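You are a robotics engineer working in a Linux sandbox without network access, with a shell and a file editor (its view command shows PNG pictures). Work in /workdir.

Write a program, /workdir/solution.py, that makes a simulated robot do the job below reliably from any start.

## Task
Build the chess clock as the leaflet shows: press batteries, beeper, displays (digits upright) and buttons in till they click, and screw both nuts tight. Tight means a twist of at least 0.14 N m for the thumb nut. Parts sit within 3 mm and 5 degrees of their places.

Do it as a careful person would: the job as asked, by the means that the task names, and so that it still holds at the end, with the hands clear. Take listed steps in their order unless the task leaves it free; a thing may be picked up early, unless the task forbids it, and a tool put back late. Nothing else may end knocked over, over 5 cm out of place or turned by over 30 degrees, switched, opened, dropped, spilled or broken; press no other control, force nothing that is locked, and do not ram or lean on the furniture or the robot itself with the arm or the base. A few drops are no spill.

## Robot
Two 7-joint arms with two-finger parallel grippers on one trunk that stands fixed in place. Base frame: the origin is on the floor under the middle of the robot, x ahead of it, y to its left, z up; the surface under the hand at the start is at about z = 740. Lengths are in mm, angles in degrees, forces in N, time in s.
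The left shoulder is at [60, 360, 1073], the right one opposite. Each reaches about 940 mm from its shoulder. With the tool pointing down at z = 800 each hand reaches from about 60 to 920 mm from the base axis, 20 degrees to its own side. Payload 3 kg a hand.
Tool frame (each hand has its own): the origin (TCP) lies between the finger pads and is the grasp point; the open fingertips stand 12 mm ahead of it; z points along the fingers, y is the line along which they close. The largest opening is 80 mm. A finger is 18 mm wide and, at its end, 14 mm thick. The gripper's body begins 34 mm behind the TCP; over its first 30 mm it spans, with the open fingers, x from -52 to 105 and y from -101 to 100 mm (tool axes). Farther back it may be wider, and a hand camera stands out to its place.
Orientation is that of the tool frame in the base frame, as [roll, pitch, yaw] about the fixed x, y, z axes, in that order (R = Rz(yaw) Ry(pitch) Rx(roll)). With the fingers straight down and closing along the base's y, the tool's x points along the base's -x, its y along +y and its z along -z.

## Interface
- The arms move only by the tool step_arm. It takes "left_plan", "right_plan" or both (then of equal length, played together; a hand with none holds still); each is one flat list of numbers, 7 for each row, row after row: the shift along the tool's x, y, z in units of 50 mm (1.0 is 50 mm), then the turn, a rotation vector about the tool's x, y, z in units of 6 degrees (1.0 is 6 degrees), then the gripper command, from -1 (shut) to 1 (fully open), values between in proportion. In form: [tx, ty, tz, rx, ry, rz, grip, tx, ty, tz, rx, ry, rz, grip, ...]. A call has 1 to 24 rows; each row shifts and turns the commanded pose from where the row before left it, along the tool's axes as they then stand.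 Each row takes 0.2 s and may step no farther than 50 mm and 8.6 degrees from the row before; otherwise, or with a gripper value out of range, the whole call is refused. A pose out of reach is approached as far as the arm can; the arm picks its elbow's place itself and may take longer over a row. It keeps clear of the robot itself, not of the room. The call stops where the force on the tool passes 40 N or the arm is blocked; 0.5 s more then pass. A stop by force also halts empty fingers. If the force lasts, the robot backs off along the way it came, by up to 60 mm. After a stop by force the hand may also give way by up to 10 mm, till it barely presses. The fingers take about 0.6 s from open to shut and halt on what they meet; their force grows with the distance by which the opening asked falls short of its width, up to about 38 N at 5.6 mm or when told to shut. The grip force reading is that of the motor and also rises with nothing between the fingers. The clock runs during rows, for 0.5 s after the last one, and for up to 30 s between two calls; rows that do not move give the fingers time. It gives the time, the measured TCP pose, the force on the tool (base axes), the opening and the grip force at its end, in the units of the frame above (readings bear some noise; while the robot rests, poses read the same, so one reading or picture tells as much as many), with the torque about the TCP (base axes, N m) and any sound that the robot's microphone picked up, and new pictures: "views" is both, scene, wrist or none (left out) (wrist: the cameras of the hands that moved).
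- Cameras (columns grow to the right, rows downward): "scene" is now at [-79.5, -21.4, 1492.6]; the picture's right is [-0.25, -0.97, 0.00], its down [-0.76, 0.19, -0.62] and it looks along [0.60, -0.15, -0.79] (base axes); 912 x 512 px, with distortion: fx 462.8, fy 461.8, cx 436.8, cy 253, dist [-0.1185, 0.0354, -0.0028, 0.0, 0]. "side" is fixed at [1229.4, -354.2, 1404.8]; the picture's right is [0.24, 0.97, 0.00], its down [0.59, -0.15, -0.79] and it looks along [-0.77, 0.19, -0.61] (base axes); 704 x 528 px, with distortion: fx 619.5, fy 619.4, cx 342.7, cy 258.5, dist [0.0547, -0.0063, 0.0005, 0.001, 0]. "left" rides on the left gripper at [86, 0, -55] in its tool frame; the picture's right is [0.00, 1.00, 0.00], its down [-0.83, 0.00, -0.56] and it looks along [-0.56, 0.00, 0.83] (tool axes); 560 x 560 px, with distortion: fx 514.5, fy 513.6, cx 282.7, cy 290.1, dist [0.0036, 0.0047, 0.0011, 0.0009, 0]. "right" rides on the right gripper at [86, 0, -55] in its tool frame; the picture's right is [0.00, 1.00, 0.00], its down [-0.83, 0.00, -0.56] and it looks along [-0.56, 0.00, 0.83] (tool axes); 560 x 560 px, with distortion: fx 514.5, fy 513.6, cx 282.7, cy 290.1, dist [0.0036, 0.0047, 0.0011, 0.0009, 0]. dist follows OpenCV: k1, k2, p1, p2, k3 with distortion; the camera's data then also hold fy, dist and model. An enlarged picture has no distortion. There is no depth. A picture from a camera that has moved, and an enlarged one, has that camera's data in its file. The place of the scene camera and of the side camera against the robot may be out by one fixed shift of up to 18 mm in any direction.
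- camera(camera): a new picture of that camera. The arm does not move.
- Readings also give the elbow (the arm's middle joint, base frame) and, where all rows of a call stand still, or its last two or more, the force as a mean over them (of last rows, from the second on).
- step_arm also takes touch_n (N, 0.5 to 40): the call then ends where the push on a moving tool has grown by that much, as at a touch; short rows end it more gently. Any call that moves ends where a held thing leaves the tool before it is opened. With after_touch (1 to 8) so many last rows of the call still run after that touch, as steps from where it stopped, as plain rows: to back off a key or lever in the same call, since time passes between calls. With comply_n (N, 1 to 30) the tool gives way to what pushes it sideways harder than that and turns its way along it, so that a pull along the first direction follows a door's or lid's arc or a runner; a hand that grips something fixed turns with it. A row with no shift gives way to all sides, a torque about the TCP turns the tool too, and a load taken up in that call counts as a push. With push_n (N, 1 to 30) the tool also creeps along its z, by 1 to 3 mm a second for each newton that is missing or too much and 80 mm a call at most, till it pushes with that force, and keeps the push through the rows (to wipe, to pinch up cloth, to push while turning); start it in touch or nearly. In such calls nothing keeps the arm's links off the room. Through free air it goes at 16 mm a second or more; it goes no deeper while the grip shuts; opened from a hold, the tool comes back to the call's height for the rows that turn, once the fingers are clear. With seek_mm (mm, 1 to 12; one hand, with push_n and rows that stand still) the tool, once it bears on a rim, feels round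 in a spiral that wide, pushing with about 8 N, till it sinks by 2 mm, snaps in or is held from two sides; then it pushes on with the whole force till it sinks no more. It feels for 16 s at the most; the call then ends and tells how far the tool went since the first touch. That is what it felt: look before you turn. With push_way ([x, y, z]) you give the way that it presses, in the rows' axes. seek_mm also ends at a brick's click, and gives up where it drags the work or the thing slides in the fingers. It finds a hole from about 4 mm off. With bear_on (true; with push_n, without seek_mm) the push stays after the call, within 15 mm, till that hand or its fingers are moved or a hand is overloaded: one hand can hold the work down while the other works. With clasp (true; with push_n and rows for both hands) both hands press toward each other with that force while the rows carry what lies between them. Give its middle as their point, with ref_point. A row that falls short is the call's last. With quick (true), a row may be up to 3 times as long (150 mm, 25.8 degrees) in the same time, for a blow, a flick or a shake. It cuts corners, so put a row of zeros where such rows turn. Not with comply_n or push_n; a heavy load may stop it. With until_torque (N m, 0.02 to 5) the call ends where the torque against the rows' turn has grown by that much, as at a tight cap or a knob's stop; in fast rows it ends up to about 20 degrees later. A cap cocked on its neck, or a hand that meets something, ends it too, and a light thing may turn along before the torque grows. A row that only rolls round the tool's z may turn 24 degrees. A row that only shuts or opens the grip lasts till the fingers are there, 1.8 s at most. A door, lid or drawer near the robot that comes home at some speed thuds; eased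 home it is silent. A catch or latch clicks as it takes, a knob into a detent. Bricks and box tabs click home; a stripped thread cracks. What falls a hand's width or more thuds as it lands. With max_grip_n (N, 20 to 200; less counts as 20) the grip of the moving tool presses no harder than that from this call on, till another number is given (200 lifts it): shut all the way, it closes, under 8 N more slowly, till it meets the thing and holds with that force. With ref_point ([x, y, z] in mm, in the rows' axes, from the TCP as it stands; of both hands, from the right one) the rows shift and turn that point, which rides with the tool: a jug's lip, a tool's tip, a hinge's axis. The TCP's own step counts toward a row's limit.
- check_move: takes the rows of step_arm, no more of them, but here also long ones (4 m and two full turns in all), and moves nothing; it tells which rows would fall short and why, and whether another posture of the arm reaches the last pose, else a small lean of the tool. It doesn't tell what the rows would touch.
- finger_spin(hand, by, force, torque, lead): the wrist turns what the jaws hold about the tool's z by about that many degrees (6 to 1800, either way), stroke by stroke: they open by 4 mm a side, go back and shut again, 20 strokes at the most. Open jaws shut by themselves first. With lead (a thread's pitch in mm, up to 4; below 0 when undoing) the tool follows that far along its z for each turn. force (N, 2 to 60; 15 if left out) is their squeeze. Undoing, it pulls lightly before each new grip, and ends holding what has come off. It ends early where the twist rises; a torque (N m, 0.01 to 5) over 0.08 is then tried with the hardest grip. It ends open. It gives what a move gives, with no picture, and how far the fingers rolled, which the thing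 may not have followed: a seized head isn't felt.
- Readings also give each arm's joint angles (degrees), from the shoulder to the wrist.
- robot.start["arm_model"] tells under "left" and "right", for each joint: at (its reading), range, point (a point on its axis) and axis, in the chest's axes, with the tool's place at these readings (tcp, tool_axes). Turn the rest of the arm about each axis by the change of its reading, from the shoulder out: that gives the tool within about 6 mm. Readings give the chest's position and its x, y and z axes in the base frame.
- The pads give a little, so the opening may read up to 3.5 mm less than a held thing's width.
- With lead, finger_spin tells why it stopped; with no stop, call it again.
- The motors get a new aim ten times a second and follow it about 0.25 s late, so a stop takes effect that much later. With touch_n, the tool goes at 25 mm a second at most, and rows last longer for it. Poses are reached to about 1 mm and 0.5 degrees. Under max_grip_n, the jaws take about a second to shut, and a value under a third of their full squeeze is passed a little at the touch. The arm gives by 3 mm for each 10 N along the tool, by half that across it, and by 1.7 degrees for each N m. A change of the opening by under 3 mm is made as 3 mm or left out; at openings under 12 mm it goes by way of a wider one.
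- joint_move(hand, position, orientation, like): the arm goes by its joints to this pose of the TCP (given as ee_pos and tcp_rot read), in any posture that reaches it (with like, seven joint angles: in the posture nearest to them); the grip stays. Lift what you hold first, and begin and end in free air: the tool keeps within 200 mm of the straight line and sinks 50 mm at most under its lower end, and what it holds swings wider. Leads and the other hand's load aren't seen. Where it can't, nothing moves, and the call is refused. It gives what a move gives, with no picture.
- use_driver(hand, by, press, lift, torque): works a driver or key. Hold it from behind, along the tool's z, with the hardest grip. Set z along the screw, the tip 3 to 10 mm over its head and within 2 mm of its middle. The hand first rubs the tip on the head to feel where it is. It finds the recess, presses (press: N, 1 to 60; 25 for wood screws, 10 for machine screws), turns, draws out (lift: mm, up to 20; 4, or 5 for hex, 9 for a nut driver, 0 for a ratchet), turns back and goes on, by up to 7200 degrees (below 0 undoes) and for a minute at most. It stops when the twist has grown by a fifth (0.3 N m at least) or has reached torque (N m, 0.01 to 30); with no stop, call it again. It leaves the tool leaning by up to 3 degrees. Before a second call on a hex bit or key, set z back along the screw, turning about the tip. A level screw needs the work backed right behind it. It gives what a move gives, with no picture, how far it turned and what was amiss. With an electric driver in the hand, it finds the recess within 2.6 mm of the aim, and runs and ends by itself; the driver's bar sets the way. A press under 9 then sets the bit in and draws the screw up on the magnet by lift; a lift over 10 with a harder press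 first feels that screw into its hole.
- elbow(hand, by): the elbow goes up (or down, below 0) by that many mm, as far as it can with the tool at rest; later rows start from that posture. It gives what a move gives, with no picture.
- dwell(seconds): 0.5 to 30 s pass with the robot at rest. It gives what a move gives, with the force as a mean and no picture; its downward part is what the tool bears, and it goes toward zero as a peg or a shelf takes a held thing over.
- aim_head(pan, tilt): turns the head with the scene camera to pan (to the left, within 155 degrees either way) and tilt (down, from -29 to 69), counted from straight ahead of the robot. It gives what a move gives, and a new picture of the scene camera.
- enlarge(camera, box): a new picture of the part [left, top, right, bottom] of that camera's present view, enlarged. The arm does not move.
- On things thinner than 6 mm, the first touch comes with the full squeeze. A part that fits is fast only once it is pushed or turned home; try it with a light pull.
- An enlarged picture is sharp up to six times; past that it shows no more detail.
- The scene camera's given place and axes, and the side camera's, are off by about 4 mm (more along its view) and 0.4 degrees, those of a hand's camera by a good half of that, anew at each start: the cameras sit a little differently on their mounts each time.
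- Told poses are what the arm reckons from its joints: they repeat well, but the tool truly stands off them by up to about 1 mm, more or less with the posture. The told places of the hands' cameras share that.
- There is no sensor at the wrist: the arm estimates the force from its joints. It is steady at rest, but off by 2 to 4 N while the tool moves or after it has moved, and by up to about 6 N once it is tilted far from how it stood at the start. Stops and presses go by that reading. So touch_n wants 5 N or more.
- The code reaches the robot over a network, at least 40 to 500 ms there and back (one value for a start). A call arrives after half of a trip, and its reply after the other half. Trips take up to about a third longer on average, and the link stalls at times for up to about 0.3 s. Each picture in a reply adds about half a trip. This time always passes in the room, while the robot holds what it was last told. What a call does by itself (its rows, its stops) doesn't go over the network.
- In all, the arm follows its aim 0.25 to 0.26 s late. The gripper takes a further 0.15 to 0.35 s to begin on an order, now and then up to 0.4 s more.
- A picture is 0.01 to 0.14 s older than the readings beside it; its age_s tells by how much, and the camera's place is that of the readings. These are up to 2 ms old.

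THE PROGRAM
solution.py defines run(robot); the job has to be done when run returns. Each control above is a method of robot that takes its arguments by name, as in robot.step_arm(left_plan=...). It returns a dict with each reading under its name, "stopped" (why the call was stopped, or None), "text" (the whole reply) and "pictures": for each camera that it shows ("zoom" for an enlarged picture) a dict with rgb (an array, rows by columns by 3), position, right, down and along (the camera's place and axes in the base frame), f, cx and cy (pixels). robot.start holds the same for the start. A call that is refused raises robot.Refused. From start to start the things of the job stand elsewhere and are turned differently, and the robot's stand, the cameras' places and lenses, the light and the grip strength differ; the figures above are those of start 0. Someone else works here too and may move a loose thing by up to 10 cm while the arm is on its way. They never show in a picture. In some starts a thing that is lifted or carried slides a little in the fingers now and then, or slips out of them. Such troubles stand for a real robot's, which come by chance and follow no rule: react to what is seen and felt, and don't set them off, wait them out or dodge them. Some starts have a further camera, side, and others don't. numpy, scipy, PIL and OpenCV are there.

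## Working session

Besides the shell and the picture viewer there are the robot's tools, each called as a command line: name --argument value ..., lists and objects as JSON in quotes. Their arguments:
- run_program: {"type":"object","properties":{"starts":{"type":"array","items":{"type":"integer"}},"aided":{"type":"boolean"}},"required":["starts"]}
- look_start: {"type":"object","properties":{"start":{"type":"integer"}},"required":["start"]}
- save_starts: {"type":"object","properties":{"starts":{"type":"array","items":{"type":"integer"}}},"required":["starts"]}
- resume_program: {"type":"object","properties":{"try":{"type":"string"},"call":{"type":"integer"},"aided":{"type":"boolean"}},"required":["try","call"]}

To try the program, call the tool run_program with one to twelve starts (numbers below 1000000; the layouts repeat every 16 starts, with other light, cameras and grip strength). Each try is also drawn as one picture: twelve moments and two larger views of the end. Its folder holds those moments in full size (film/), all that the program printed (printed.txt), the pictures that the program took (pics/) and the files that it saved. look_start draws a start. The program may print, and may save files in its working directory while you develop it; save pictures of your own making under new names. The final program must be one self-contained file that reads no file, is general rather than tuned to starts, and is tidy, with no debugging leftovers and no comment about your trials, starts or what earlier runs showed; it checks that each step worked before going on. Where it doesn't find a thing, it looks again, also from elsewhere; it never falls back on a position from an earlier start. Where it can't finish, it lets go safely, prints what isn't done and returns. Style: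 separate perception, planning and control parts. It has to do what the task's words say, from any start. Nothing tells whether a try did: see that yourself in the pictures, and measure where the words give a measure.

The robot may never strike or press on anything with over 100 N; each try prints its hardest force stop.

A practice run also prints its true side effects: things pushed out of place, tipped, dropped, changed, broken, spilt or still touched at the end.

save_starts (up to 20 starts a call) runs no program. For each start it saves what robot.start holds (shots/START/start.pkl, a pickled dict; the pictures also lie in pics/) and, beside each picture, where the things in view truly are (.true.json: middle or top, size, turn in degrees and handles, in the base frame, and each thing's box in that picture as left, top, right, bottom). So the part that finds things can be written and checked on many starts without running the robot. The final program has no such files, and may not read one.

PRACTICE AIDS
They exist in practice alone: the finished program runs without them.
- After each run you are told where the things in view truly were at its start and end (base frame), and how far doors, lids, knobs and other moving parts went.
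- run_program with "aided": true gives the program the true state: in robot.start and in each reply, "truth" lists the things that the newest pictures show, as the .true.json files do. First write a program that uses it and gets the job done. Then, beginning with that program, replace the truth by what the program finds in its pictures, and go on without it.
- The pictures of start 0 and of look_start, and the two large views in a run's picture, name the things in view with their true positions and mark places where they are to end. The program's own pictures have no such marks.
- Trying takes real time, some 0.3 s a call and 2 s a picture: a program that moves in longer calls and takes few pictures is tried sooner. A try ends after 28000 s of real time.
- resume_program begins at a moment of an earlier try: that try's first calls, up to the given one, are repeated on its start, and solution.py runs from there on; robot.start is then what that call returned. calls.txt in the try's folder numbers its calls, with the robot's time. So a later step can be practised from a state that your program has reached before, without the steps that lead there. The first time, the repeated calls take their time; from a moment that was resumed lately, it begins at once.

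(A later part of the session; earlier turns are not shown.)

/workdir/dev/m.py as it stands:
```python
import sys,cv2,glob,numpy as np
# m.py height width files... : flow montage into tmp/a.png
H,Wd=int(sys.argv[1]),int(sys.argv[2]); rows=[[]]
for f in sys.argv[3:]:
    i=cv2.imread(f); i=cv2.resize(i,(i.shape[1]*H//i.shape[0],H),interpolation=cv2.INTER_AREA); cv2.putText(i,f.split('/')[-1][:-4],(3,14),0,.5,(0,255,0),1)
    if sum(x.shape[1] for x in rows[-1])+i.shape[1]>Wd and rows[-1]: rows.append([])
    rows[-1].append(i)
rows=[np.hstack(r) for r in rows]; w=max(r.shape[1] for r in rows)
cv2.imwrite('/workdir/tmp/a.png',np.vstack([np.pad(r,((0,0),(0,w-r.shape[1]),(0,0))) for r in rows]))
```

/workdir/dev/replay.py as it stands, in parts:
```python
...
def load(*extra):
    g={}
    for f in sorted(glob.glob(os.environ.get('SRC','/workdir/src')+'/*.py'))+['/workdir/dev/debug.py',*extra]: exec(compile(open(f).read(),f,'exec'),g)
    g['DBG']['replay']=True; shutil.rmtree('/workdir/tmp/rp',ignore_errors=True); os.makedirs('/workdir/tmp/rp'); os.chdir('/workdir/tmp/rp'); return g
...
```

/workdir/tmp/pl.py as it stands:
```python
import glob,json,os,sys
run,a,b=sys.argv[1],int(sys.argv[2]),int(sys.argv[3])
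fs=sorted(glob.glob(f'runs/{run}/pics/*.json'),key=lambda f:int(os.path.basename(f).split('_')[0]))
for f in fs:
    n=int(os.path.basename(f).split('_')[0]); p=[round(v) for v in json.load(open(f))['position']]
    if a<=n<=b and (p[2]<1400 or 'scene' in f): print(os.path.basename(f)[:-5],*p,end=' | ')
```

```bash
cd /workdir && cat src/60_control.py && cat src/36_world.py | head -150; ls shots | tr '\n' ' '
```

```text
# ======================================================================================
# Control: the arms and their cameras
# ======================================================================================


class Setback(Exception):
    """A step did not work out; it may be tried again."""


class Refusal(Setback):
    """The robot has refused a call, and nothing has moved."""


class Link:
    """Calls the robot and keeps its newest readings."""

    def __init__(self, robot):
        self.robot = robot
        self.readings = dict(robot.start)
        self.clicks = 0                     # how many have been heard

    def call(self, name, **arguments):
        try:
            reply = getattr(self.robot, name)(**arguments)
        except self.robot.Refused as refusal:
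            raise Refusal(f"{name} was refused: {refusal}") from None
        self.readings.update(reply)
        self.clicks += any(sound in str(reply.get("heard")) for sound in ("snap", "click"))
        return reply


class Arm:
    """One arm with its gripper and its camera."""

    ROW_SHIFT, ROW_TURN, CALL_ROWS = 45.0, 8.0, 24
    CAMERA = Pose([86, 0, -55], turn([0, -34.22, 0]) @ turn([0, 0, 90]))      # in the tool frame, as built

    def __init__(self, link, name):
        self.link, self.name = link, name
        start = link.readings
        chest = Pose(start["chest position"], np.array(start["chest axes"], float).T)
        self.kinematics = Kinematics(start["arm_model"][name], chest)
        self.side = 1.0 if name == "left" else -1.0
        self.drift = np.zeros(3)            # from the told TCP to the one that goes with the camera's told place
        self.aim = self.pose                # the commanded pose, from which rows are counted
        self.opening = min(self.width, 80.0)
        self.lens = View(start["pictures"][name])
        self.correction, self.calibrated, self.palette = Pose(), False, None
        self.load = None

    def reading(self, what):
        return self.link.readings[f"{self.name}_{what}"]

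    @property
    def pose(self):
        rot = Rotation.from_euler("xyz", self.reading("tcp_rot"), degrees=True).as_matrix()
        return Pose(self.reading("ee_pos") + self.drift, rot)

    @property
    def joints(self):
        return np.array(self.reading("joint angles"), float)

    @property
    def width(self):
        return float(self.reading("grip_width"))

    @property
    def pinching(self):
        """Whether the fingers squeeze something that keeps them from closing."""
        return self.reading("grasp_force") > 3 and self.width > self.opening - 1.5

    @property
    def lag(self):
        """How far the tool is from its aim, in mm and degrees together."""
        return float(np.linalg.norm(self.aim.offset_from(self.pose)))

    @property
    def mount(self):
        """The camera's pose in the tool frame."""
        return self.CAMERA @ self.correction

    def command(self, name, aim, **arguments):
        """A call that is to take the tool to the aim; returns why it was stopped, if it was."""
        stopped = self.link.call(name, **arguments)["stopped"] or ""
        self.aim = self.pose if stopped or aim is None else aim
        if "left the tool" in stopped:
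            self.load = None
        return stopped

    def expect(self, stopped, reason=None):
        """Any stop is a setback, but for one with that reason; tells whether there was one."""
        if stopped and not (reason and reason in stopped):
            raise Setback(f"the {self.name} arm was stopped: {stopped}")
        return bool(stopped)

    def play(self, poses, **options):
        """Sends one row for each pose; returns why they were stopped, if they were."""
        for first in range(0, len(poses), self.CALL_ROWS):
            part, plan = poses[first:first + self.CALL_ROWS], []
            for last, pose in zip([self.aim, *part], part):
                step = last.inverse() @ pose
                plan += [float(value) for value in (*step.p / 50, *turn_of(step.R) / 6, self.opening / 40 - 1)]
            stopped = self.command("step_arm", part[-1], **{f"{self.name}_plan": plan}, **options)
            if stopped:
                return stopped
        return ""

    def rows_along(self, poses, shift=ROW_SHIFT):
        """Poses one row apart that lead from the present aim through the given ones."""
        return subdivided([self.aim, *poses], shift, self.ROW_TURN)[1:]

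    def move(self, *poses, shift=ROW_SHIFT, leeway=7.0):
        """Straight moves through free air; the aim is then drawn towards where the tool is."""
        self.expect(self.play(self.rows_along(poses, shift)))
        lag = self.lag
        self.aim = self.aim.towards(self.pose, 0.6 if lag < 7 else 1.0)
        if lag > leeway:
            raise Setback(f"the {self.name} arm fell short of its aim")

    def glide(self, pose, way):
        """Comes to a pose slowly and along a direction, which leaves the least error in the joints."""
        self.move(pose.shifted(-12 * way), shift=15)
        self.move(pose.shifted(-5 * way), shift=1.2)
        self.move(pose, shift=1.0)

    def feel(self, shift, force, pace=2.0):
        """Moves by that shift, or till the push has grown by that force; tells whether it has."""
        start, way = self.aim, unit(shift)
        touched = self.expect(self.play(self.rows_along([start.shifted(shift)], pace), touch_n=force), "row's line")
        if touched:
            self.aim = start.shifted(way * ((self.pose.p - start.p) @ way))
        return touched

    def height_over(self, pose):
        return float(self.pose.p[2] - pose.p[2])

    def swing(self, pose, joints):
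        """A move by the joints into the given posture; where the robot finds no way for it, a straight one."""
        angles = Rotation.from_matrix(pose.R).as_euler("xyz", degrees=True)
        try:
            self.expect(self.command("joint_move", pose, hand=self.name, position=(pose.p - self.drift).tolist(),
                                     orientation=angles.tolist(), like=joints.tolist()))
        except Refusal:
            self.move(pose, shift=20)

    def set_opening(self, opening):
        self.opening = float(np.clip(opening, 0, 80))
        self.play([self.aim])

    def screens(self, pose):
        """What hides things from the hand camera."""
        held = [(self.load.kind.shape, pose @ self.load.pose)] if self.load else []
        return [(fingers_shape(round(self.width)), pose), *held]

    def preview(self, pose):
        """The hand camera's view, but for its picture, with the tool at that pose."""
        self.lens.camera, self.lens.screens = pose @ self.mount, self.screens(pose)
        return self.lens

    def photograph(self, points=None, margin=0.0):
        """A picture of the hand camera, enlarged to the given points and margin (mm) round them."""
        box = None if points is None else zoom_box(self.preview(self.pose), np.atleast_2d(points), margin)
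        if box is None:
            picture = self.link.call("camera", camera=self.name)["pictures"][self.name]
        else:
            picture = self.link.call("enlarge", camera=self.name, box=box)["pictures"]["zoom"]
        view = View(picture, self.correction, self.palette)
        change = (view.told @ self.CAMERA.inverse()).p - self.pose.p
        self.drift, self.aim = self.drift + change, self.aim.shifted(change)
        view.screens, self.palette = self.screens(self.pose), view.palette
        return view


def zoom_box(view, points, margin):
    """A box of the view's own proportions round the points; None if it is nearly the whole view."""
    pixels = view.project(points)
    spare = margin * view.scale(points.mean(0))
    low = np.clip(pixels.min(0) - spare, 0, view.size)
    high = np.clip(pixels.max(0) + spare, 0, view.size)
    share = max(((high - low) / view.size).max(), 1 / 5)
    if share > 0.88:
        return None
    half = view.size * share / 2
    middle = np.clip((low + high) / 2, half, view.size - half)
    return [int(round(v)) for v in (*(middle - half), *(middle + half))]


class Crew:
    """Both arms, moved so that they keep clear of each other and of what is on the table."""

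    def __init__(self, link):
        self.link = link
        self.arms = [Arm(link, name) for name in ("left", "right")]
        self.world = World(self.arms)

    def planner(self, lenient=False):
        return Planner(self.world, self.arms, lenient)

    def travel(self, arm, goal, alone=True, leeway=7.0):
        """Takes the hand up, across and down to a pose; the other arm makes way first.

        A load is carried slowly, and swung into another posture only if the arm is in a strait.
        """
        if alone:
            self.park(self.planner().other(arm))
        joints = arm.kinematics.posture(goal)
        if joints is None:
            raise Setback(f"the {arm.name} arm cannot reach its goal")
        planner = self.planner()
        *way, above, goal = planner.route(arm, goal, joints)
        shift = 20 if arm.load else arm.ROW_SHIFT
        arm.move(*way, shift=shift, leeway=np.inf)
        high = planner.overhead(arm, way[-1]).lifted(50)
        wanted = arm.kinematics.settle(high, joints)
        if wanted is not None and (arm.lag > 5 or np.abs(arm.joints - wanted).max() > (70 if arm.load else 30)):
            arm.aim = arm.pose
            arm.move(planner.overhead(arm, arm.pose).lifted(50), leeway=np.inf)
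            arm.swing(high, wanted)
        arm.move(above, goal, shift=shift, leeway=leeway)

    def bring_over(self, point, opening, height, skew=0.0):
        """Brings a hand, fingers down, to a height over a point in the clock; returns its arm."""
        choice = self.planner().upright_at(point, opening, self.world.clock.pose.yaw + skew)
        if choice is None:
            raise Setback("neither hand can get at the clock")
        choice.arm.opening = opening
        self.travel(choice.arm, choice.pose.lifted(height))
        return choice.arm

    def park(self, *arms):
        for arm in arms:
            rest = Pose([430, arm.side * 550 - 50, TABLE_Z + 260], tool_axes(0))
            if np.linalg.norm(rest.offset_from(arm.pose)) > 10:
                self.travel(arm, rest, alone=False, leeway=50)


class Thing:
    """Something on the table; doubt is how far (mm) its pose may be out."""

    def __init__(self, kind, pose, doubt=2.0):
        self.kind, self.pose, self.doubt = kind, pose, doubt

    @property
    def centre(self):
        return self.pose(self.kind.middle)

    @property
    def outline(self):
        return self.pose(self.kind.shape.corners)

    @property
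    def screen(self):
        return self.kind.shape, self.pose

    def distance(self, points):
        return self.kind.shape.distance(self.pose.inverse()(np.atleast_2d(points)))

    def heights(self, points):
        """How far over the table its top is at each point's place; zero beside it."""
        inverse, down = self.pose.inverse(), -self.pose.R[2:]
        drops = [self.kind.shape.entries(inverse([x, y, TABLE_Z + 100]), down).min() for x, y, _ in points]
        return np.maximum(100 - np.array(drops), 0)


class World:
    """What is known of the table: its outline, the things on it and how far the clock is built."""

    LEAST_SCORE = 0.5

    def __init__(self, hands):
        self.hands = hands
        self.outline = None
        self.things = []
        self.clock = Thing(CASE, None)      # its kind grows with each part that goes in
        self.seated = {}                    # slot: the part's pose in the case's frame
        self.mishaps = []                   # the picks that have failed

    def of_kind(self, *kinds):
        return [thing for thing in self.things if thing.kind in kinds]

    def others(self, *skipped):
        return [thing for thing in self.things if thing not in skipped]

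    def unseen(self, kind):
        """How many things of a kind are neither known on the table, nor held, nor in the clock."""
        held = {hand.load.thing for hand in self.hands if hand.load}
        return kind.count - sum(known.kind is kind for known in [*self.things, *held, *self.seated])

    def mishaps_at(self, thing):
        return [pick for pick in self.mishaps
                if pick.thing.kind is thing.kind and np.linalg.norm(pick.thing.centre - thing.centre) < 10]

    def parts_within(self, pose, margin):
        """The loose parts that reach into the case's outline at that pose, widened by the margin."""
        def intrudes(thing):
            points = pose.inverse()(thing.pose(thing.kind.shape.probes))
            return (np.abs(points[:, :2]) < CASE.shape.bounds[1][:2] + margin).all(1).any()

        return list(filter(intrudes, self.of_kind(*PARTS)))

    def assembly(self, slots, shape):
        """The shape with the parts of these slots added, in the case's frame."""
        for slot in slots:
            shape.include(slot.kind.shape, self.seated[slot])
        return shape

    def seat(self, slot, pose):
        """Takes a part into the clock's shape, or with no pose out of it again."""
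        self.seated[slot] = pose
        if pose is None:
            del self.seated[slot]
        self.clock.kind = Kind("clock", self.assembly(self.seated, case_shape())) if self.seated else CASE

    def floors(self, view, pixel, skipped=None):
        """The heights of the table, trays and large parts on which a thing at this pixel may lie."""
        levels = np.arange(0.0, 60.0, 4.0)
        points = np.array([view.at_height(pixel, TABLE_Z + height + 10) for height in levels])
        trays, parts = np.zeros((2, len(levels)))
        for thing in self.others(skipped):
            if thing.kind in TRAYS:
                trays = np.maximum(trays, np.minimum(thing.heights(points), TRAY_HEIGHT))
            elif thing.kind.large and thing.kind is not LEAFLET:
                parts = np.maximum(parts, thing.heights(points))
        raised = parts[(parts > 0) & (np.abs(parts - levels) < 4)]
        return TABLE_Z + np.unique(np.r_[trays[:4], raised].round())

    def plausible(self, view, kind, sighting):
        """Whether there is a sighting, and not one of a small part inside or behind a large one."""
        if sighting is None or kind.large:
            return sighting is not None
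        screens = [thing.screen for thing in self.things if thing.kind.large]
        return view.screened(screens).hidden(sighting.pose(kind.shape.points)).mean() < 0.85

    def find_table(self, view):
        colours = ColourMap(view, 3.0)
        blue = (colours.shares[..., COLOURS.index("table")] > 0.5).astype(np.uint8)
        _, labels, stats, _ = cv2.connectedComponentsWithStats(
            cv2.morphologyEx(blue, cv2.MORPH_OPEN, np.ones((3, 3), np.uint8)))
        points = view.at_height(colours.pixels[labels == 1 + stats[1:, 4].argmax()], TABLE_Z)
        self.outline = cv2.convexHull(points[:, :2].astype(np.float32))[:, 0]

    def table_map(self, view, pitch, known=()):
        """A colour map of the table alone, without the view's screens and the known things."""
        colours = ColourMap(view, pitch)
        points = view.at_height(colours.pixels, TABLE_Z + 5)
        for a, b in zip(self.outline, np.roll(self.outline, -1, axis=0)):
            colours.open &= (points[..., :2] - a) @ [a[1] - b[1], b[0] - a[0]] >= 0
        for shape, pose in view.screens:
            colours.strike(shape, pose, margin=5)
        for thing in known:
            strike_thing(colours, thing)
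        return colours

    def find_leaflet(self, view):
        """The leaflet, in a list; as its colour says little, a fit is made at every turn."""
        poses = rest_poses(LEAFLET, LEAFLET.rests[0])
        sightings = [settled(view, LEAFLET, pose)
                     for pixel, _ in self.table_map(view, 3.0).blobs(LEAFLET.shape.colour, 12000)
                     for _, pose in stencil_matches(view, LEAFLET, pixel, TABLE_Z, 220, poses)]
        return [Thing(LEAFLET, found.pose, 8.0) for found in best_of(sightings, 1, self.LEAST_SCORE)]

    def loose(self, view, kind, sighting):
        """Whether a sighting lies in view on the table and is not one of a part that is in the clock."""
        middle = sighting.pose(kind.middle)
        built_in = [table_behind(view, self.clock.pose(pose(kind.middle)))
                    for slot, pose in self.seated.items() if slot.kind is kind]
        return (view.contains(view.project(middle))
                and cv2.pointPolygonTest(self.outline, middle[:2].tolist(), False) > 0
                and all(np.linalg.norm(sighting.spot - spot) > 8 for spot in built_in))

    def sightings(self, colours, kind, colour):
        """The best sightings of a loose thing of a kind at each patch of that colour."""
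        view, least_area = colours.view, 0.06 * kind.span ** 2 / (1 + 2 * (kind is ROCKER))
        least_edges = 0.3 if colour == "black" else 0       # shadows are black, too
        for pixel, size in colours.blobs(colour, least_area):
            reach = max(0.3 * kind.span, min(size / 2, kind.span) - 0.2 * kind.span)
            for floor in self.floors(view, pixel):
                found = best_near(view, kind, pixel, floor, reach)
                if self.plausible(view, kind, found) and found.edges >= least_edges and self.loose(view, kind, found):
                    yield found

    def find(self, colours, kind):
        """Adds the unseen things of a kind that show in what the colour map leaves open."""
        for colour in kind.colours:
            sightings = self.sightings(colours, kind, colour) if self.unseen(kind) > 0 else ()
            for found in best_of(sightings, self.unseen(kind), self.LEAST_SCORE - 0.1 * kind.large):
0 1 10 1000 1001 1002 1003 1004 1005 1006 1007 1008 1009 1010 1011 1012 1013 1014 1015 1016 1017 1018 1019 1020 1021 1022 1023 1024 1025 1026 1027 1028 1029 1030 1031 1032 1033 1034 1035 1036 1037 1038 1039 1040 1041 1042 1043 1044 1045 1046 1047 1048 1049 1050 1051 1052 1053 1054 1055 1056 1057 1058 1059 1060 1061 1062 1063 1064 1065 1066 1067 1068 1069 1070 1071 1072 1073 1074 1075 1076 1077 1078 1079 11 12 13 14 15 2 2041 3 4 5 6 7 8 9 
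```

save_starts --starts '[2071]'

```text
shots/2071: start.pkl, pics/000_scene.true.json, pics/000_right.true.json, pics/000_left.true.json, pics/000_side.true.json
```

```bash
cd /workdir && python - <<'E'
import json,glob
for s in (2071,7,2,3,8,0,1,4,5,6,9,10,11,12,13,14,15):
    t=json.load(open(f'shots/{s}/pics/000_scene.true.json'))
    t=t if isinstance(t,list) else t.get('things',t)
    if s==2071:
        for x in t: print(x)
    else:
        print(s,[(x['name'],x.get('middle') or x.get('top')) for x in t if 'plunger' in x['name'] or 'leaflet' in x['name']])
E
python tmp/pl.py 070_start2071 0 2000 | grep -n . | tail -190 | head -75; grep -n "LEAFLET" src/*.py
```

```text
{'name': 'clock case', 'centre': [725.0, 7.0, 764.0], 'size': [170.0, 100.0, 49.0], 'yaw': -90.0, 'tilt': 0, 'foot_top_z': [740.0, 789.0], 'box': [455, 212, 522, 250]}
{'name': 'circuit board', 'centre': [738.0, 198.0, 763.0], 'size': [160.0, 60.0, 14.0], 'yaw': -67.0, 'tilt': 6, 'foot_top_z': [748.0, 778.0], 'box': [389, 206, 451, 233]}
{'name': 'rocker bar', 'centre': [672.0, -180.0, 760.0], 'size': [120.0, 20.0, 10.0], 'yaw': -90.0, 'tilt': 0, 'foot_top_z': [755.0, 765.0], 'box': [538, 246, 587, 256]}
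{'name': 'clock cover', 'centre': [877.0, -284.0, 754.0], 'size': [170.0, 100.0, 28.0], 'yaw': -22.0, 'tilt': 0, 'foot_top_z': [740.0, 768.0], 'box': [567, 211, 606, 232]}
{'name': 'white plunger', 'centre': [813.0, -111.0, 758.0], 'size': [22.0, 22.0, 37.0], 'yaw': 172.0, 'tilt': 0, 'foot_top_z': [740.0, 777.0], 'box': [530, 205, 540, 218]}
{'name': 'black plunger', 'centre': [857.0, -135.0, 758.0], 'size': [22.0, 22.0, 37.0], 'yaw': 147.0, 'tilt': 0, 'foot_top_z': [740.0, 777.0], 'box': [539, 196, 548, 209]}
{'name': 'battery', 'centre': [586.0, 404.0, 747.0], 'size': [50.0, 14.0, 15.0], 'yaw': -18.0, 'tilt': 0, 'foot_top_z': [740.0, 754.0], 'box': [321, 246, 338, 262]}
{'name': 'battery', 'centre': [594.0, 242.0, 755.0], 'size': [50.0, 14.0, 15.0], 'yaw': 49.0, 'tilt': 0, 'foot_top_z': [748.0, 762.0], 'box': [384, 248, 400, 264]}
{'name': 'beeper', 'centre': [630.0, -11.0, 747.0], 'size': [16.0, 16.0, 15.0], 'yaw': -134.0, 'tilt': 0, 'foot_top_z': [740.0, 755.0], 'box': [491, 255, 497, 263]}
{'name': 'clock display', 'centre': [839.0, 238.0, 747.0], 'size': [58.0, 24.0, 14.0], 'yaw': -75.0, 'tilt': 0, 'foot_top_z': [740.0, 754.0], 'box': [402, 193, 423, 203]}
{'name': 'clock display', 'centre': [534.0, 194.0, 747.0], 'size': [58.0, 24.0, 14.0], 'yaw': -105.0, 'tilt': 0, 'foot_top_z': [740.0, 754.0], 'box': [392, 270, 418, 287]}
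{'name': 'push button', 'centre': [825.0, -49.0, 746.0], 'size': [13.0, 13.0, 22.0], 'yaw': 12.0, 'tilt': 90, 'foot_top_z': [740.0, 753.0], 'box': [508, 207, 514, 214]}
{'name': 'push button', 'centre': [616.0, -61.0, 746.0], 'size': [13.0, 13.0, 22.0], 'yaw': -1.0, 'tilt': 90, 'foot_top_z': [740.0, 753.0], 'box': [511, 260, 517, 271]}
{'name': 'push button', 'centre': [574.0, 5.0, 746.0], 'size': [13.0, 13.0, 22.0], 'yaw': -136.0, 'tilt': 90, 'foot_top_z': [740.0, 753.0], 'box': [482, 271, 491, 280]}
{'name': 'push button', 'centre': [622.0, 31.0, 746.0], 'size': [13.0, 13.0, 22.0], 'yaw': 13.0, 'tilt': 90, 'foot_top_z': [740.0, 753.0], 'box': [474, 255, 480, 264]}
{'name': 'thumb nut', 'centre': [628.0, -312.0, 755.0], 'size': [20.0, 20.0, 14.0], 'yaw': -54.0, 'tilt': 0, 'foot_top_z': [748.0, 762.0], 'box': [612, 265, 622, 274]}
7 [('white plunger', None), ('black plunger', None)]
2 [('white plunger', None), ('black plunger', None)]
3 [('white plunger', None), ('black plunger', None)]
8 [('white plunger', None), ('black plunger', None)]
0 [('white plunger', None), ('black plunger', None)]
1 [('white plunger', None), ('black plunger', None)]
4 [('white plunger', None), ('black plunger', None)]
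5 [('white plunger', None), ('black plunger', None)]
6 [('white plunger', None), ('black plunger', None)]
9 [('white plunger', None), ('black plunger', None)]
10 [('white plunger', None), ('black plunger', None)]
11 [('white plunger', None), ('black plunger', None)]
12 [('white plunger', None), ('black plunger', None)]
13 [('white plunger', None), ('black plunger', None)]
14 [('white plunger', None), ('black plunger', None)]
15 [('white plunger', None), ('black plunger', None)]
1:000_left 371 236 1091 | 000_scene -72 14 1501 | 000_right 400 -224 1056 | 006_scene -72 -10 1500 | 016_right 630 -58 1061 | 019_right 630 -48 929 | 023_right 641 94 946 | 028_right 755 -114 945 | 032_right 648 0 977 | 036_right 681 -59 977 | 043_zoom 640 70 957 | 045_zoom 675 34 958 | 047_zoom 604 105 958 | 051_zoom 642 69 877 | 077_zoom 530 9 958 | 079_zoom 519 57 958 | 081_zoom 542 -38 957 | 084_zoom 529 10 874 | 095_zoom 759 -67 868 | 107_zoom 628 74 962 | 109_zoom 678 74 962 | 111_zoom 578 74 962 | 114_zoom 630 75 879 | 134_left 677 92 971 | 136_zoom 727 92 970 | 138_zoom 626 93 971 | 141_left 679 94 887 | 159_scene -72 -10 1500 | 169_left 581 54 1061 | 172_left 525 88 931 | 175_left 654 151 948 | 178_left 534 -55 948 | 182_left 603 81 979 | 185_left 568 23 980 | 188_left 581 55 965 | 191_zoom 504 430 960 | 193_zoom 519 479 959 | 195_zoom 488 382 960 | 199_zoom 504 429 874 | 208_zoom 520 144 948 | 209_zoom 520 144 948 | 212_zoom 495 48 849 | 213_left 495 48 849 | 223_zoom 649 308 967 | 226_zoom 687 275 967 | 228_zoom 611 340 968 | 231_zoom 649 306 883 | 240_zoom 588 86 908 | 241_zoom 588 86 908 | 244_zoom 573 27 850 | 245_left 573 27 850 | 255_zoom 505 513 964 | 257_zoom 531 556 964 | 260_zoom 480 469 965 | 263_zoom 506 513 879 | 272_zoom 560 135 951 | 273_zoom 560 135 951 | 275_zoom 534 37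 844 | 276_left 534 37 844 | 290_left 827 257 974 | 293_zoom 846 211 979 | 295_zoom 806 303 970 | 298_left 826 247 891 | 307_left 641 111 926 | 308_left 641 111 926 | 310_left 642 111 884 | 311_left 642 111 884 | 323_left 687 87 916 | 325_zoom 590 113 917 | 328_zoom 569 325 937 | 330_zoom 617 311 936 | 332_zoom 520 338 937 | 335_zoom 563 300 862 | 345_zoom 501 122 914 | 346_zoom 501 122 914 | 348_zoom 486 63 848 | 349_left 486 63 848 | 362_zoom 812 358 947 | 364_zoom 812 358 947 | 366_zoom 763 343 949 | 369_zoom 809 344 861 | 378_zoom 581 101 911 | 379_zoom 581 101 911 | 382_zoom 567 41 845 | 383_left 567 41 845 | 397_zoom 665 497 958 | 399_zoom 715 496 958 | 401_zoom 614 498 959 | 408_zoom 663 309 873 | 420_zoom 620 219 803 | 425_zoom 585 -52 864 | 427_zoom 655 -53 865 | 429_zoom 620 -53 865 | 442_zoom 563 -31 976 | 443_zoom 563 -31 976 | 445_zoom 553 -76 873 | 446_right 553 -76 873 | 456_zoom 773 -257 958 | 458_zoom 723 -260 958 | 460_zoom 823 -253 958 | 466_zoom 767 -67 874 | 479_zoom 620 -219 803 | 483_zoom 654 51 863 | 485_zoom 585 52 863 | 487_zoom 622 51 864 | 501_zoom 506 45 975 | 502_zoom 506 46 975 | 504_zoom 558 76 873 | 505_left 558 76 873 | 518_zoom 691 -81 936 | 520_zoom 680 -34 937 | 522_zoom 702 -130 936 | 525_zoom 707 -75 854 | 537_zoom 621 -217 838 | 541_zoom 656 58 891 | 543_zoom 584 58 892 | 545_zoom 620 58 891 | 559_zoom 731 -11 976 | 560_zoom 731 -11 976 | 562_zoom 701 40 874 | 563_left 701 40 874 | 577_zoom 521 -60 960 | 579_zoom 522 -11 960 | 581_zoom 519 -110 960 | 584_zoom 521 -60 876 | 596_zoom 620 -219 802 | 600_zoom 655 53 862 | 602_zoom 585 53 863 | 604_zoom 620 54 861 | 617_zoom 556 32 938 | 618_zoom 556 32 938 | 621_zoom 609 63 875 | 622_left 609 63 875 | 636_zoom 672 -246 973 | 638_zoom 621 -247 972 | 640_zoom 723 -246 973 | 643_zoom 672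 -247 891 | 652_right 669 -51 925 | 653_zoom 669 -50 925 | 656_right 692 47 867 | 657_right 692 46 867 | 677_right 701 -8 916 | 679_right 727 88 916 | 682_right 883 -251 993 | 684_zoom 864 -298 993 | 686_zoom 901 -204 993 | 689_right 916 -263 917 | 699_right 618 -39 956 | 700_right 618 -39 956 | 702_right 682 48 926 | 703_right 682 48 926 | 713_zoom 693 -41 936 | 715_zoom 718 58 932 | 718_zoom 448 -298 964 | 720_zoom 434 -251 964 | 722_zoom 462 -347 965 | 725_zoom 447 -298 879 | 737_scene -72 -10 1500 | 746_zoom 567 -375 971 | 748_zoom 532 -339 971 | 750_zoom 603 -410 971 | 753_zoom 566 -373 887 | 762_zoom 587 -57 945 | 763_zoom 587 -57 945 | 765_zoom 586 -56 884 | 766_right 586 -56 883 | 777_zoom 474 87 935 | 779_zoom 448 -10 934 | 782_zoom 460 36 907 | 792_zoom 461 35 908 | 801_zoom 460 33 904 | 813_zoom 459 32 904 | 824_zoom 538 -196 972 | 826_zoom 490 -184 972 | 828_zoom 587 -210 972 | 831_zoom 539 -198 887 | 840_zoom 613 -66 945 | 841_zoom 613 -66 945 | 843_zoom 613 -66 883 | 844_right 613 -66 883 | 855_right 613 46 935 | 857_zoom 590 -51 934 | 860_right 603 -4 906 | 870_right 602 -4 907 | 880_right 602 -5 906 | 889_right 602 -7 906 | 899_right 602 -8 907 | 910_zoom 767 -57 904 | 922_zoom 764 -58 903 | 937_scene -72 -10 1500 | 945_scene -72 -10 1500 | 953_scene -72 -10 1500 | 961_scene -72 -10 1500 | 969_scene -72 -10 1500 | 977_scene -72 -10 1500 | 985_scene -72 -10 1500 | 993_scene -72 -10 1500 | 1001_scene -72 -10 1500 | 1009_scene -72 -10 1500 | 1017_scene -72 -10 1500 | 1025_scene -72 -10 1500 | 1033_scene -72 -10 1500 | 1041_scene -72 -10 1500 | 1049_scene -72 -10 1500 | 1057_scene -72 -10 1500 | 1065_scene -72 -10 1500 | 1073_scene -72 -10 1500 | 1081_scene -72 -10 1500 | 
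src/26_kinds.py:56:LEAFLET = Kind("leaflet", leaflet_shape(), rests=[Pose([0, 0, 3], turn([60, 0, 0]))], yaws=FACING_THE_WORKER)
src/36_world.py:86:            elif thing.kind.large and thing.kind is not LEAFLET:
src/36_world.py:120:        poses = rest_poses(LEAFLET, LEAFLET.rests[0])
src/36_world.py:121:        sightings = [settled(view, LEAFLET, pose)
src/36_world.py:122:                     for pixel, _ in self.table_map(view, 3.0).blobs(LEAFLET.shape.colour, 12000)
src/36_world.py:123:                     for _, pose in stencil_matches(view, LEAFLET, pixel, TABLE_Z, 220, poses)]
src/36_world.py:124:        return [Thing(LEAFLET, found.pose, 8.0) for found in best_of(sightings, 1, self.LEAST_SCORE)]
src/36_world.py:159:        self.things = self.find_leaflet(wide) or self.of_kind(LEAFLET)
src/36_world.py:303:    if thing.kind is LEAFLET:
src/54_planner.py:68:                doubt = 0.0 if self.lenient and thing.kind is not LEAFLET else thing.doubt
src/54_planner.py:231:        skyline = max((thing.outline[:, 2].max() for thing in self.world.things if thing.kind is not LEAFLET),
src/54_planner.py:235:        for leaflet in self.world.of_kind(LEAFLET):
src/54_planner.py:246:            if thing.kind is LEAFLET:
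src/62_inspector.py:111:        for other in world.others(thing, *world.of_kind(LEAFLET)):
```

```bash
cd /workdir && ls runs/070_start2071/pics | grep -E "^(91|92|93|94)" | tr '\n' ' '; python dev/m.py 420 1700 runs/070_start2071/pics/910_zoom.png runs/070_start2071/pics/922_zoom.png runs/070_start2071/pics/937_scene.png runs/070_start2071/pics/93[89]_*.png runs/070_start2071/pics/94[0-3]_*.png; sed -n 808,830p runs/070_start2071/calls.txt >/dev/null; sed -n 150,215p src/36_world.py; sed -n 1,140p src/62_inspector.py
```

```text
910_zoom.json 910_zoom.png 922_zoom.json 922_zoom.png 937_scene.json 937_scene.png 938_zoom.json 938_zoom.png 939_zoom.json 939_zoom.png 940_zoom.json 940_zoom.png 941_zoom.json 941_zoom.png 942_zoom.json 942_zoom.png 943_zoom.json 943_zoom.png 945_scene.json 945_scene.png 946_zoom.json 946_zoom.png 947_zoom.json 947_zoom.png 948_zoom.json 948_zoom.png 949_zoom.json 949_zoom.png             for found in best_of(sightings, self.unseen(kind), self.LEAST_SCORE - 0.1 * kind.large):
                thing = self.clock if kind is self.clock.kind else Thing(kind, found.pose)
                thing.pose, thing.doubt = found.pose, 2.0
                self.things.append(thing)
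                strike_thing(colours, thing)

    def survey(self, wide, close):
        """Finds everything anew in a wide and a close picture of the whole table."""
        self.find_table(wide)
        self.things = self.find_leaflet(wide) or self.of_kind(LEAFLET)
        colours = self.table_map(close, 1.3, self.things)
        for kind in [*TRAYS, self.clock.kind]:
            self.find(colours, kind)
        if self.clock.pose and self.unseen(self.clock.kind) > 0:
            self.things.append(self.clock)  # hidden for now, as under a part that fell on it
        for kind in PARTS:
            self.find(colours, kind)

    def discover(self, view):
        """Adds the things that have been unseen so far and show in this view."""
        kinds = [kind for kind in (self.clock.kind, *PARTS) if self.unseen(kind) > 0]
        colours = self.table_map(view, 1.3, self.things) if kinds else None
        for kind in kinds:
            self.find(colours, kind)

    def sight(self, view, thing, reach):
        """The thing's best sighting near where it is believed to be, if that is good enough."""
        pixel = view.project(thing.centre)
        rivals = [settled(view, thing.kind, thing.pose)]
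        if reach:
            rivals += [best_near(view, thing.kind, pixel, floor, reach) for floor in self.floors(view, pixel, thing)]
        rivals = [rival for rival in rivals if self.plausible(view, thing.kind, rival)]
        return next(iter(best_of(rivals, 1, self.LEAST_SCORE - 0.1)), None)

    def measured(self, views, thing):
        """A thing's pose from several views; if they hardly bear it out, each is searched for a better one."""
        kind, shape = thing.kind, thing.kind.shape
        poses = [triangulated(views, kind, thing.pose)]
        if edge_support(views, shape, poses[0]) > 0.55:
            return poses[0]
        screened = [view.screened([other.screen for other in self.others(thing) if other.kind.large]) for view in views]
        sightings = filter(None, (self.sight(view, thing, 6) for view in [*views, *screened]))
        poses += [triangulated(screened, kind, sighting.pose) for sighting in sightings]
        return max(poses, key=lambda pose: edge_support([*views, *screened], shape, pose))

    def tracked(self, views):
        """The clock's pose, which may have been pushed or turned a little since it was last seen."""
        kind, pose, spread = self.clock.kind, self.clock.pose, [2, 2, 0.4, 0.05, 0.05, 2]
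        rough = fit(views, kind.shape, pose, resting_spread(kind, kind.sway), stages_for(kind))
        pose = best_refined(views, kind.shape, [grounded(CASE, pose), grounded(CASE, rough)], spread)
        if edge_support(views, kind.shape, pose) < 0.45:
            found = best_near(views[0], kind, views[0].project(self.clock.centre), TABLE_Z, 50)
            if found:
                return best_refined(views, kind.shape, [pose, grounded(CASE, found.pose)], spread)
        return pose

    def sits(self, views, slot):
        """Whether the part that counts as seated is in its place, or in its guides just over it."""
        shape, place = slot.kind.shape, self.clock.pose @ self.seated[slot]
        rest = self.assembly([other for other in self.seated if other is not slot], case_shape())
        views = [view.screened([(rest, self.clock.pose)]) for view in views]
        guesses = [place.lifted(share * slot.catch) for share in (0, 0.5, 1)]
        pose = best_refined(views, shape, guesses, [1, 1, 1.5, 1.5, 1.5, 1])
        offset = pose.offset_from(place)
        shown = edge_support(views, shape, pose) > 0.3
        if slot.kind.round:
class Inspector:
    """Takes the cameras to where they are needed and keeps the world up to date."""

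    HEAD_AIM = {"pan": -6, "tilt": 47}
    WORK_AREA = np.array(list(itertools.product((330, 1000), (-740, 620), [TABLE_Z])))
    STANCES = [(0, 25, 300), (0, 0, 200), (-75, 0, 220), (75, 0, 220), (-40, 20, 220), (40, 20, 220), (0, 38, 200)]

    def __init__(self, crew):
        self.crew, self.link, self.world = crew, crew.link, crew.world
        self.head_correction = Pose()
        self.looks = collections.Counter()  # for each kind, how many places have been searched

    def head_views(self):
        """A wide picture of the scene camera, and a close one of the table made of enlarged parts."""
        self.crew.park(*self.crew.arms)
        wide = View(self.link.call("aim_head", **self.HEAD_AIM)["pictures"]["scene"], self.head_correction)
        pixels = wide.project(self.WORK_AREA).clip(0, wide.size)
        low, high, size = pixels.min(0), pixels.max(0), np.round(wide.size * 0.28)
        starts = [np.linspace(a, b - step, int((b - a) / (step - 12)) + 1) for a, b, step in zip(low, high, size)]
        corners = np.round(list(itertools.product(*starts)))
        boxes = np.c_[corners, corners + size].astype(int).tolist()
        tiles = [self.link.call("enlarge", camera="scene", box=box)["pictures"]["zoom"] for box in boxes]
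        return wide, View(stitched(tiles), self.head_correction, wide.palette)

    def survey(self):
        """Finds everything anew; returns the scene camera's views."""
        views = self.head_views()
        self.world.survey(*views)
        self.search(self.world.clock.kind)
        return views

    def search(self, kind):
        """Goes on over the table with the hand cameras till a thing of that kind is known."""
        points = [np.array([x, y, TABLE_Z]) for y in (0, 220, 440, -220, -440) for x in (480, 740)]
        if self.world.clock.pose:
            points.insert(0, self.world.clock.centre)
        last = self.looks[kind] + len(points)
        while not self.world.of_kind(kind):
            if self.looks[kind] == last:
                raise Setback(f"no {kind.name} is to be seen")
            vantage = self.crew.planner().vantage(points[self.looks[kind] % len(points)])
            self.looks[kind] += 1
            if vantage:
                vantage.arm.opening = 80
                self.crew.travel(vantage.arm, vantage.pose, leeway=np.inf)
                self.world.discover(vantage.arm.photograph())

    def begin(self):
        """Finds everything, and with it the errors of the scene camera and of one hand's camera."""
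        world = self.world
        wide, close = self.survey()
        seen = world.clock.pose
        self.calibrate_hand(self.crew.planner().nearest_arm(seen.p))
        shift = world.clock.pose.p - seen.p
        close.camera = close.camera.shifted(shift)
        targets = [(CASE.shape, world.clock.pose, [0.2, 0.2, 0.2, 0.05, 0.05, 0.05])]
        targets += [(thing.kind.shape, thing.pose.shifted(shift), [10, 10, 0.3, 0.1, 0.1, 3])
                    for thing in world.of_kind(COVER, *TRAYS)]
        correction, _ = calibrate([close], targets, 12)
        if np.linalg.norm(correction.p) > 35:
            raise Setback("the cameras do not agree on where the case is")
        self.head_correction = correction
        for view in (wide, close):
            view.camera = view.told @ correction
        world.survey(wide, close)

    def calibrate_hand(self, arm):
        """Finds the hand camera's error from pictures of the case from many sides."""
        clock, views = self.world.clock, []
        for yaw, lean, distance in self.STANCES:
            outward = clock.centre - arm.kinematics.shoulder
            pose = viewing_pose(arm, clock.centre, heading(outward) + yaw, lean, distance)
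            poses = (pose.shifted(-back * level(heading(outward))) for back in (0, 30, 60))
            pose = next((pose for pose in poses if self.crew.planner().stance(arm, pose, 80) < 12), None)
            if pose:
                self.crew.travel(arm, pose, leeway=np.inf)
                views.append(arm.photograph())
                if len(views) == 1:
                    self.resight(views[0], clock, 40)
        if len(views) < 3:
            raise Setback(f"the {arm.name} hand cannot get a good look at the case")
        target = clock.kind.shape, grounded(CASE, clock.pose), [10, 10, 0.05, 0.03, 0.03, 10]
        correction, (pose,) = calibrate(views, [target], 3)
        if min(edge_support([view], clock.kind.shape, pose) for view in views) < 0.3:
            raise Setback("the pictures of the case do not agree")
        arm.correction, arm.calibrated, clock.pose, clock.doubt = correction, True, pose, 0.5

    def resight(self, view, thing, reach):
        sighting = self.world.sight(view, thing, reach)
        if sighting is None:
            raise Setback(f"the {thing.kind.name} is not where it was")
        thing.pose = sighting.pose

    def pictures(self, arm, poses, points, margin):
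        views = []
        for pose in poses:
            arm.move(pose, leeway=np.inf)
            views.append(arm.photograph(points, margin))
        return views

    def confirm(self, views, kind, pose, failure, least=0.2):
        if edge_support(views, kind.shape, pose) < least:
            raise Setback(f"the {kind.name} {failure}")
        return pose

    def look_over(self, arm, thing):
        """Finds a thing and its neighbours anew from some way off, and measures it from two sides."""
        world = self.world
        view = arm.photograph(thing.outline, 70)
        self.resight(view, thing, 12 + 0.05 * thing.kind.span)
        for other in world.others(thing, *world.of_kind(LEAFLET)):
            if other.distance(thing.centre)[0] < 70 and view.shows(other.pose(other.kind.shape.points)).mean() > 0.25:
                sighting = world.sight(view, other, 0)
                if sighting:
                    other.pose, other.doubt = sighting.pose, 0.5
        world.discover(view)
        views = self.pictures(arm, self.crew.planner().both_sides(arm, arm.aim), thing.outline, 10)
        thing.pose = self.confirm(views, thing.kind, world.measured(views, thing), "is not where it was")
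        thing.doubt = 0.5

    def look_closely(self, arm, thing):
        """Measures a thing once more, from just above it."""
        views = [arm.photograph(thing.outline, 8)]
        pose = refine(views, thing.kind.shape, thing.pose, [1, 1, 0.25, 0.2, 0.2, 1])
        thing.pose = self.confirm(views, thing.kind, pose, "is not where it was")

    def check_load(self, arm):
        """Measures how a thing sits in the fingers; tells whether it has slid."""
        load = arm.load
        view = arm.photograph((arm.pose @ load.pose)(load.kind.shape.corners), 8)
        view.camera, view.screens = arm.mount, arm.screens(Pose())[:1]
        pose, slid = held_pose(view, load.kind, load.gripped)
        self.confirm([view], load.kind, pose, "does not sit in the fingers as it did", 0.2 if load.kind.large else 0.4)
        load.pose = load.kind.rolled(pose, Z_AXIS)
        if slid:
            load.gripped = load.pose
        return slid

    def look_across(self, taker, giver):
        """The pose of the giver's load as the taker's camera sees it, which also reads a display's face."""
```

View /workdir/tmp/a.png

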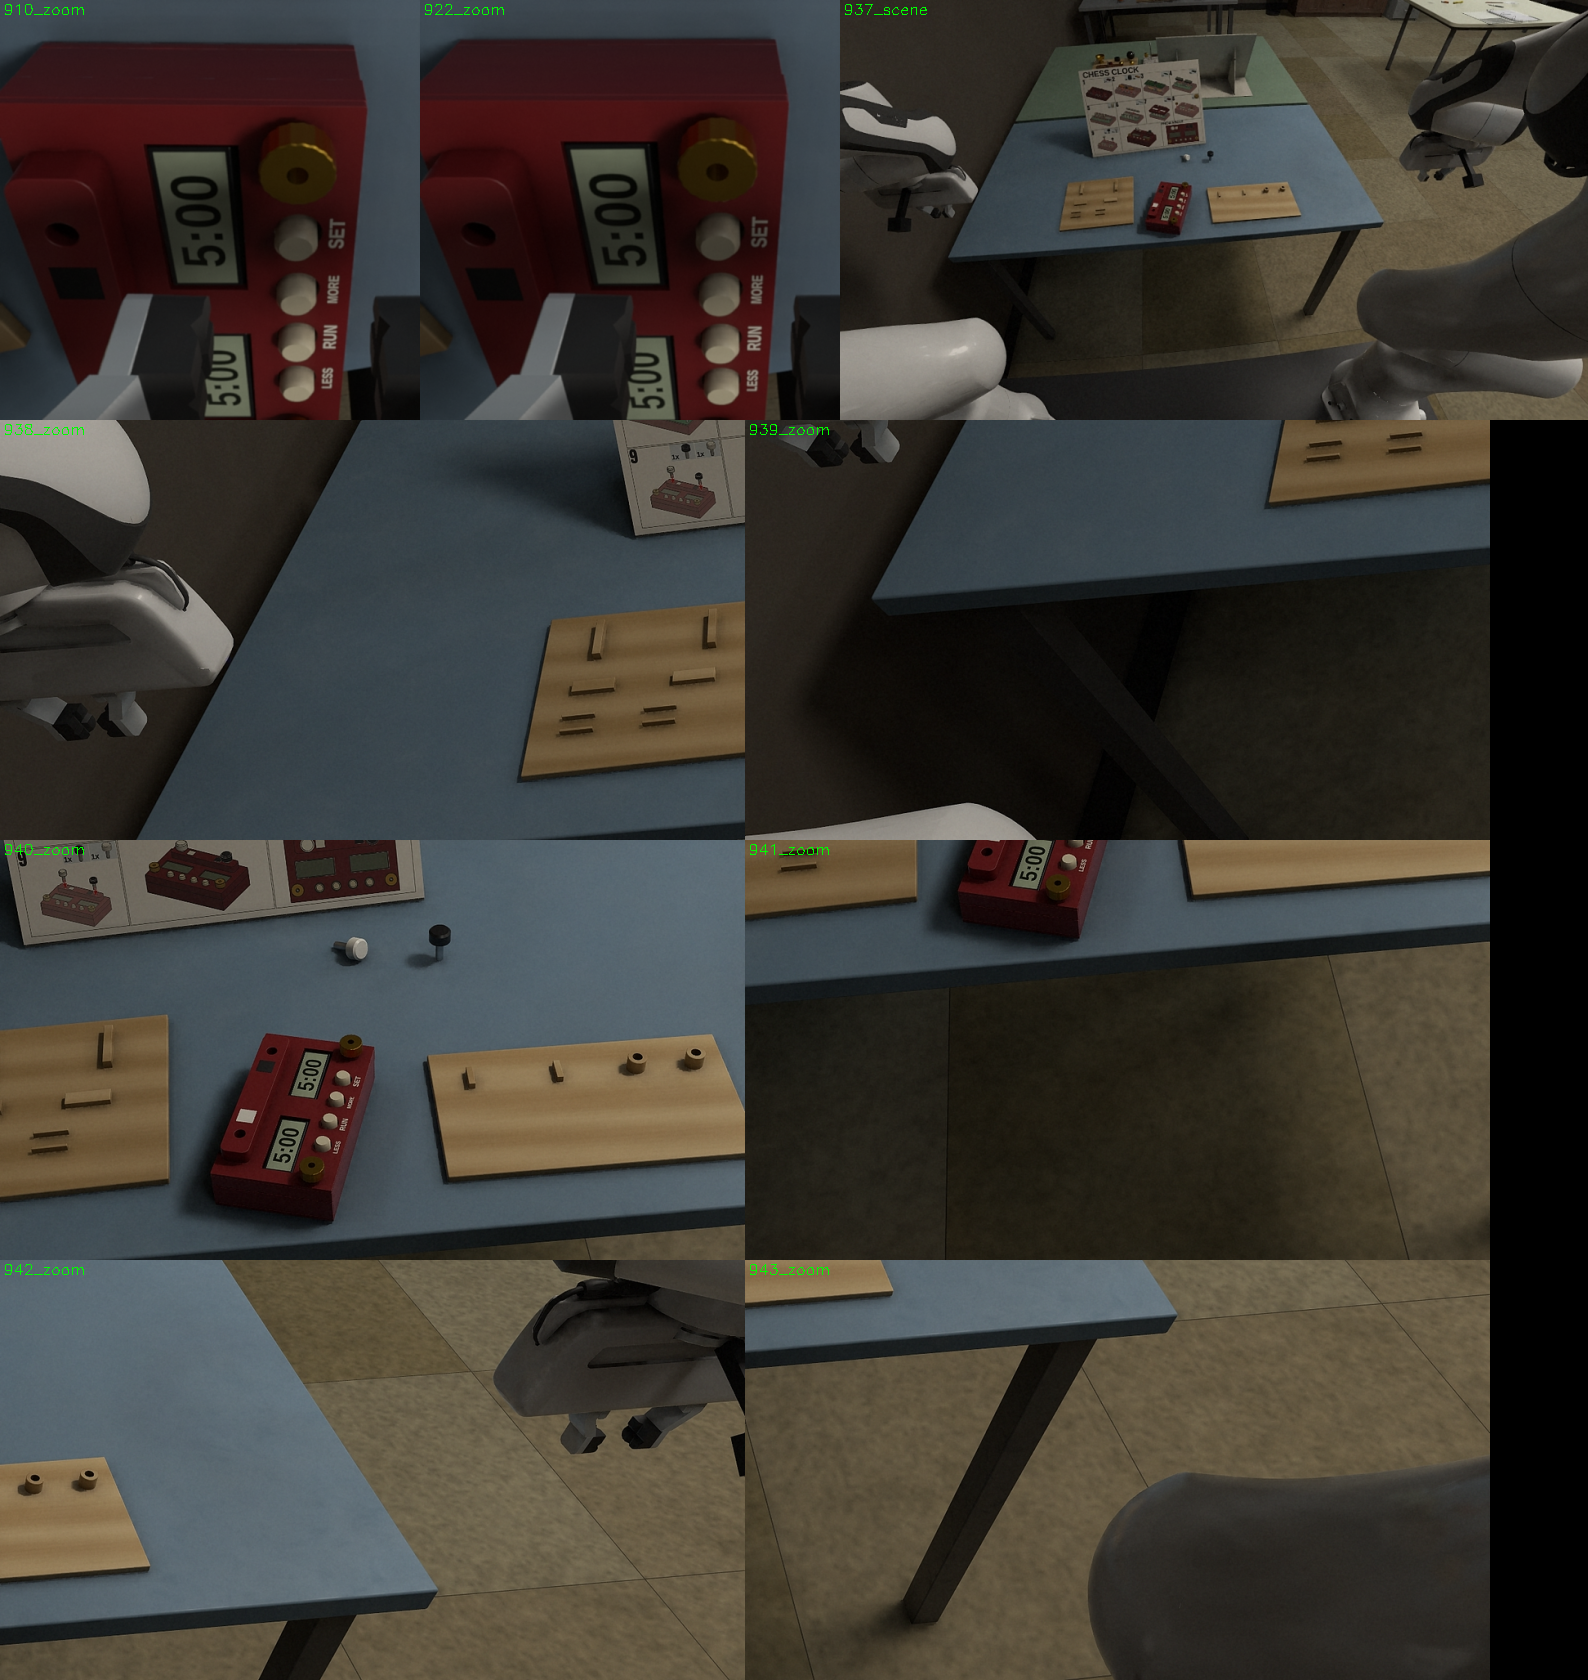

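```bash
cd /workdir && sed -n '720,760p;918,940p' runs/070_start2071/calls.txt | cut -c1-200; python - <<'E'
import json,glob,numpy as np
for f in sorted(glob.glob('runs/070_start2071/pics/*scene.json')): print(f)
E
python dev/m.py 420 1700 runs/070_start2071/pics/009_zoom.png runs/070_start2071/pics/162_zoom.png runs/070_start2071/pics/740_zoom.png runs/070_start2071/pics/940_zoom.png
```

```text
720 1205.0 s step_arm
721 1206.6 s step_arm
722 1208.5 s step_arm
723 1270.1 s finger_spin
724 1271.7 s step_arm
725 1274.7 s step_arm
726 1275.7 s step_arm
727 1276.7 s step_arm
728 1276.8 s enlarge
729 1278.1 s step_arm
730 1278.2 s enlarge
731 1281.4 s step_arm
732 1282.4 s step_arm
733 1282.5 s enlarge
734 1284.0 s step_arm
735 1285.8 s step_arm
736 1287.6 s step_arm
737 1289.0 s step_arm
738 1349.5 s finger_spin
739 1351.1 s step_arm
740 1354.5 s step_arm
741 1355.6 s step_arm
742 1355.7 s enlarge
743 1357.1 s step_arm
744 1359.1 s step_arm
745 1361.0 s step_arm
746 1362.4 s step_arm
747 1412.2 s finger_spin
748 1413.8 s step_arm
749 1416.5 s step_arm
750 1417.5 s step_arm
751 1417.6 s enlarge
752 1419.1 s step_arm
753 1421.0 s step_arm
754 1422.8 s step_arm
755 1424.1 s step_arm
756 1425.1 s step_arm
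757 1428.9 s step_arm
758 1430.5 s step_arm
759 1432.1 s step_arm
760 1433.9 s step_arm
918 2065.7 s enlarge
919 2065.9 s enlarge
920 2077.9 s dwell
921 2079.0 s aim_head
922 2079.2 s enlarge
923 2079.4 s enlarge
924 2079.6 s enlarge
925 2079.7 s enlarge
926 2079.9 s enlarge
927 2080.1 s enlarge
928 2092.8 s dwell
929 2093.9 s aim_head
930 2094.2 s enlarge
931 2094.3 s enlarge
932 2094.5 s enlarge
933 2094.7 s enlarge
934 2094.8 s enlarge
935 2095.0 s enlarge
936 2108.3 s dwell
937 2109.4 s aim_head
938 2109.5 s enlarge
939 2109.7 s enlarge
940 2109.8 s enlarge
runs/070_start2071/pics/000_scene.json
runs/070_start2071/pics/006_scene.json
runs/070_start2071/pics/1001_scene.json
runs/070_start2071/pics/1009_scene.json
runs/070_start2071/pics/1017_scene.json
runs/070_start2071/pics/1025_scene.json
runs/070_start2071/pics/1033_scene.json
runs/070_start2071/pics/1041_scene.json
runs/070_start2071/pics/1049_scene.json
runs/070_start2071/pics/1057_scene.json
runs/070_start2071/pics/1065_scene.json
runs/070_start2071/pics/1073_scene.json
runs/070_start2071/pics/1081_scene.json
runs/070_start2071/pics/159_scene.json
runs/070_start2071/pics/737_scene.json
runs/070_start2071/pics/937_scene.json
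runs/070_start2071/pics/945_scene.json
runs/070_start2071/pics/953_scene.json
runs/070_start2071/pics/961_scene.json
runs/070_start2071/pics/969_scene.json
runs/070_start2071/pics/977_scene.json
runs/070_start2071/pics/985_scene.json
runs/070_start2071/pics/993_scene.json
```

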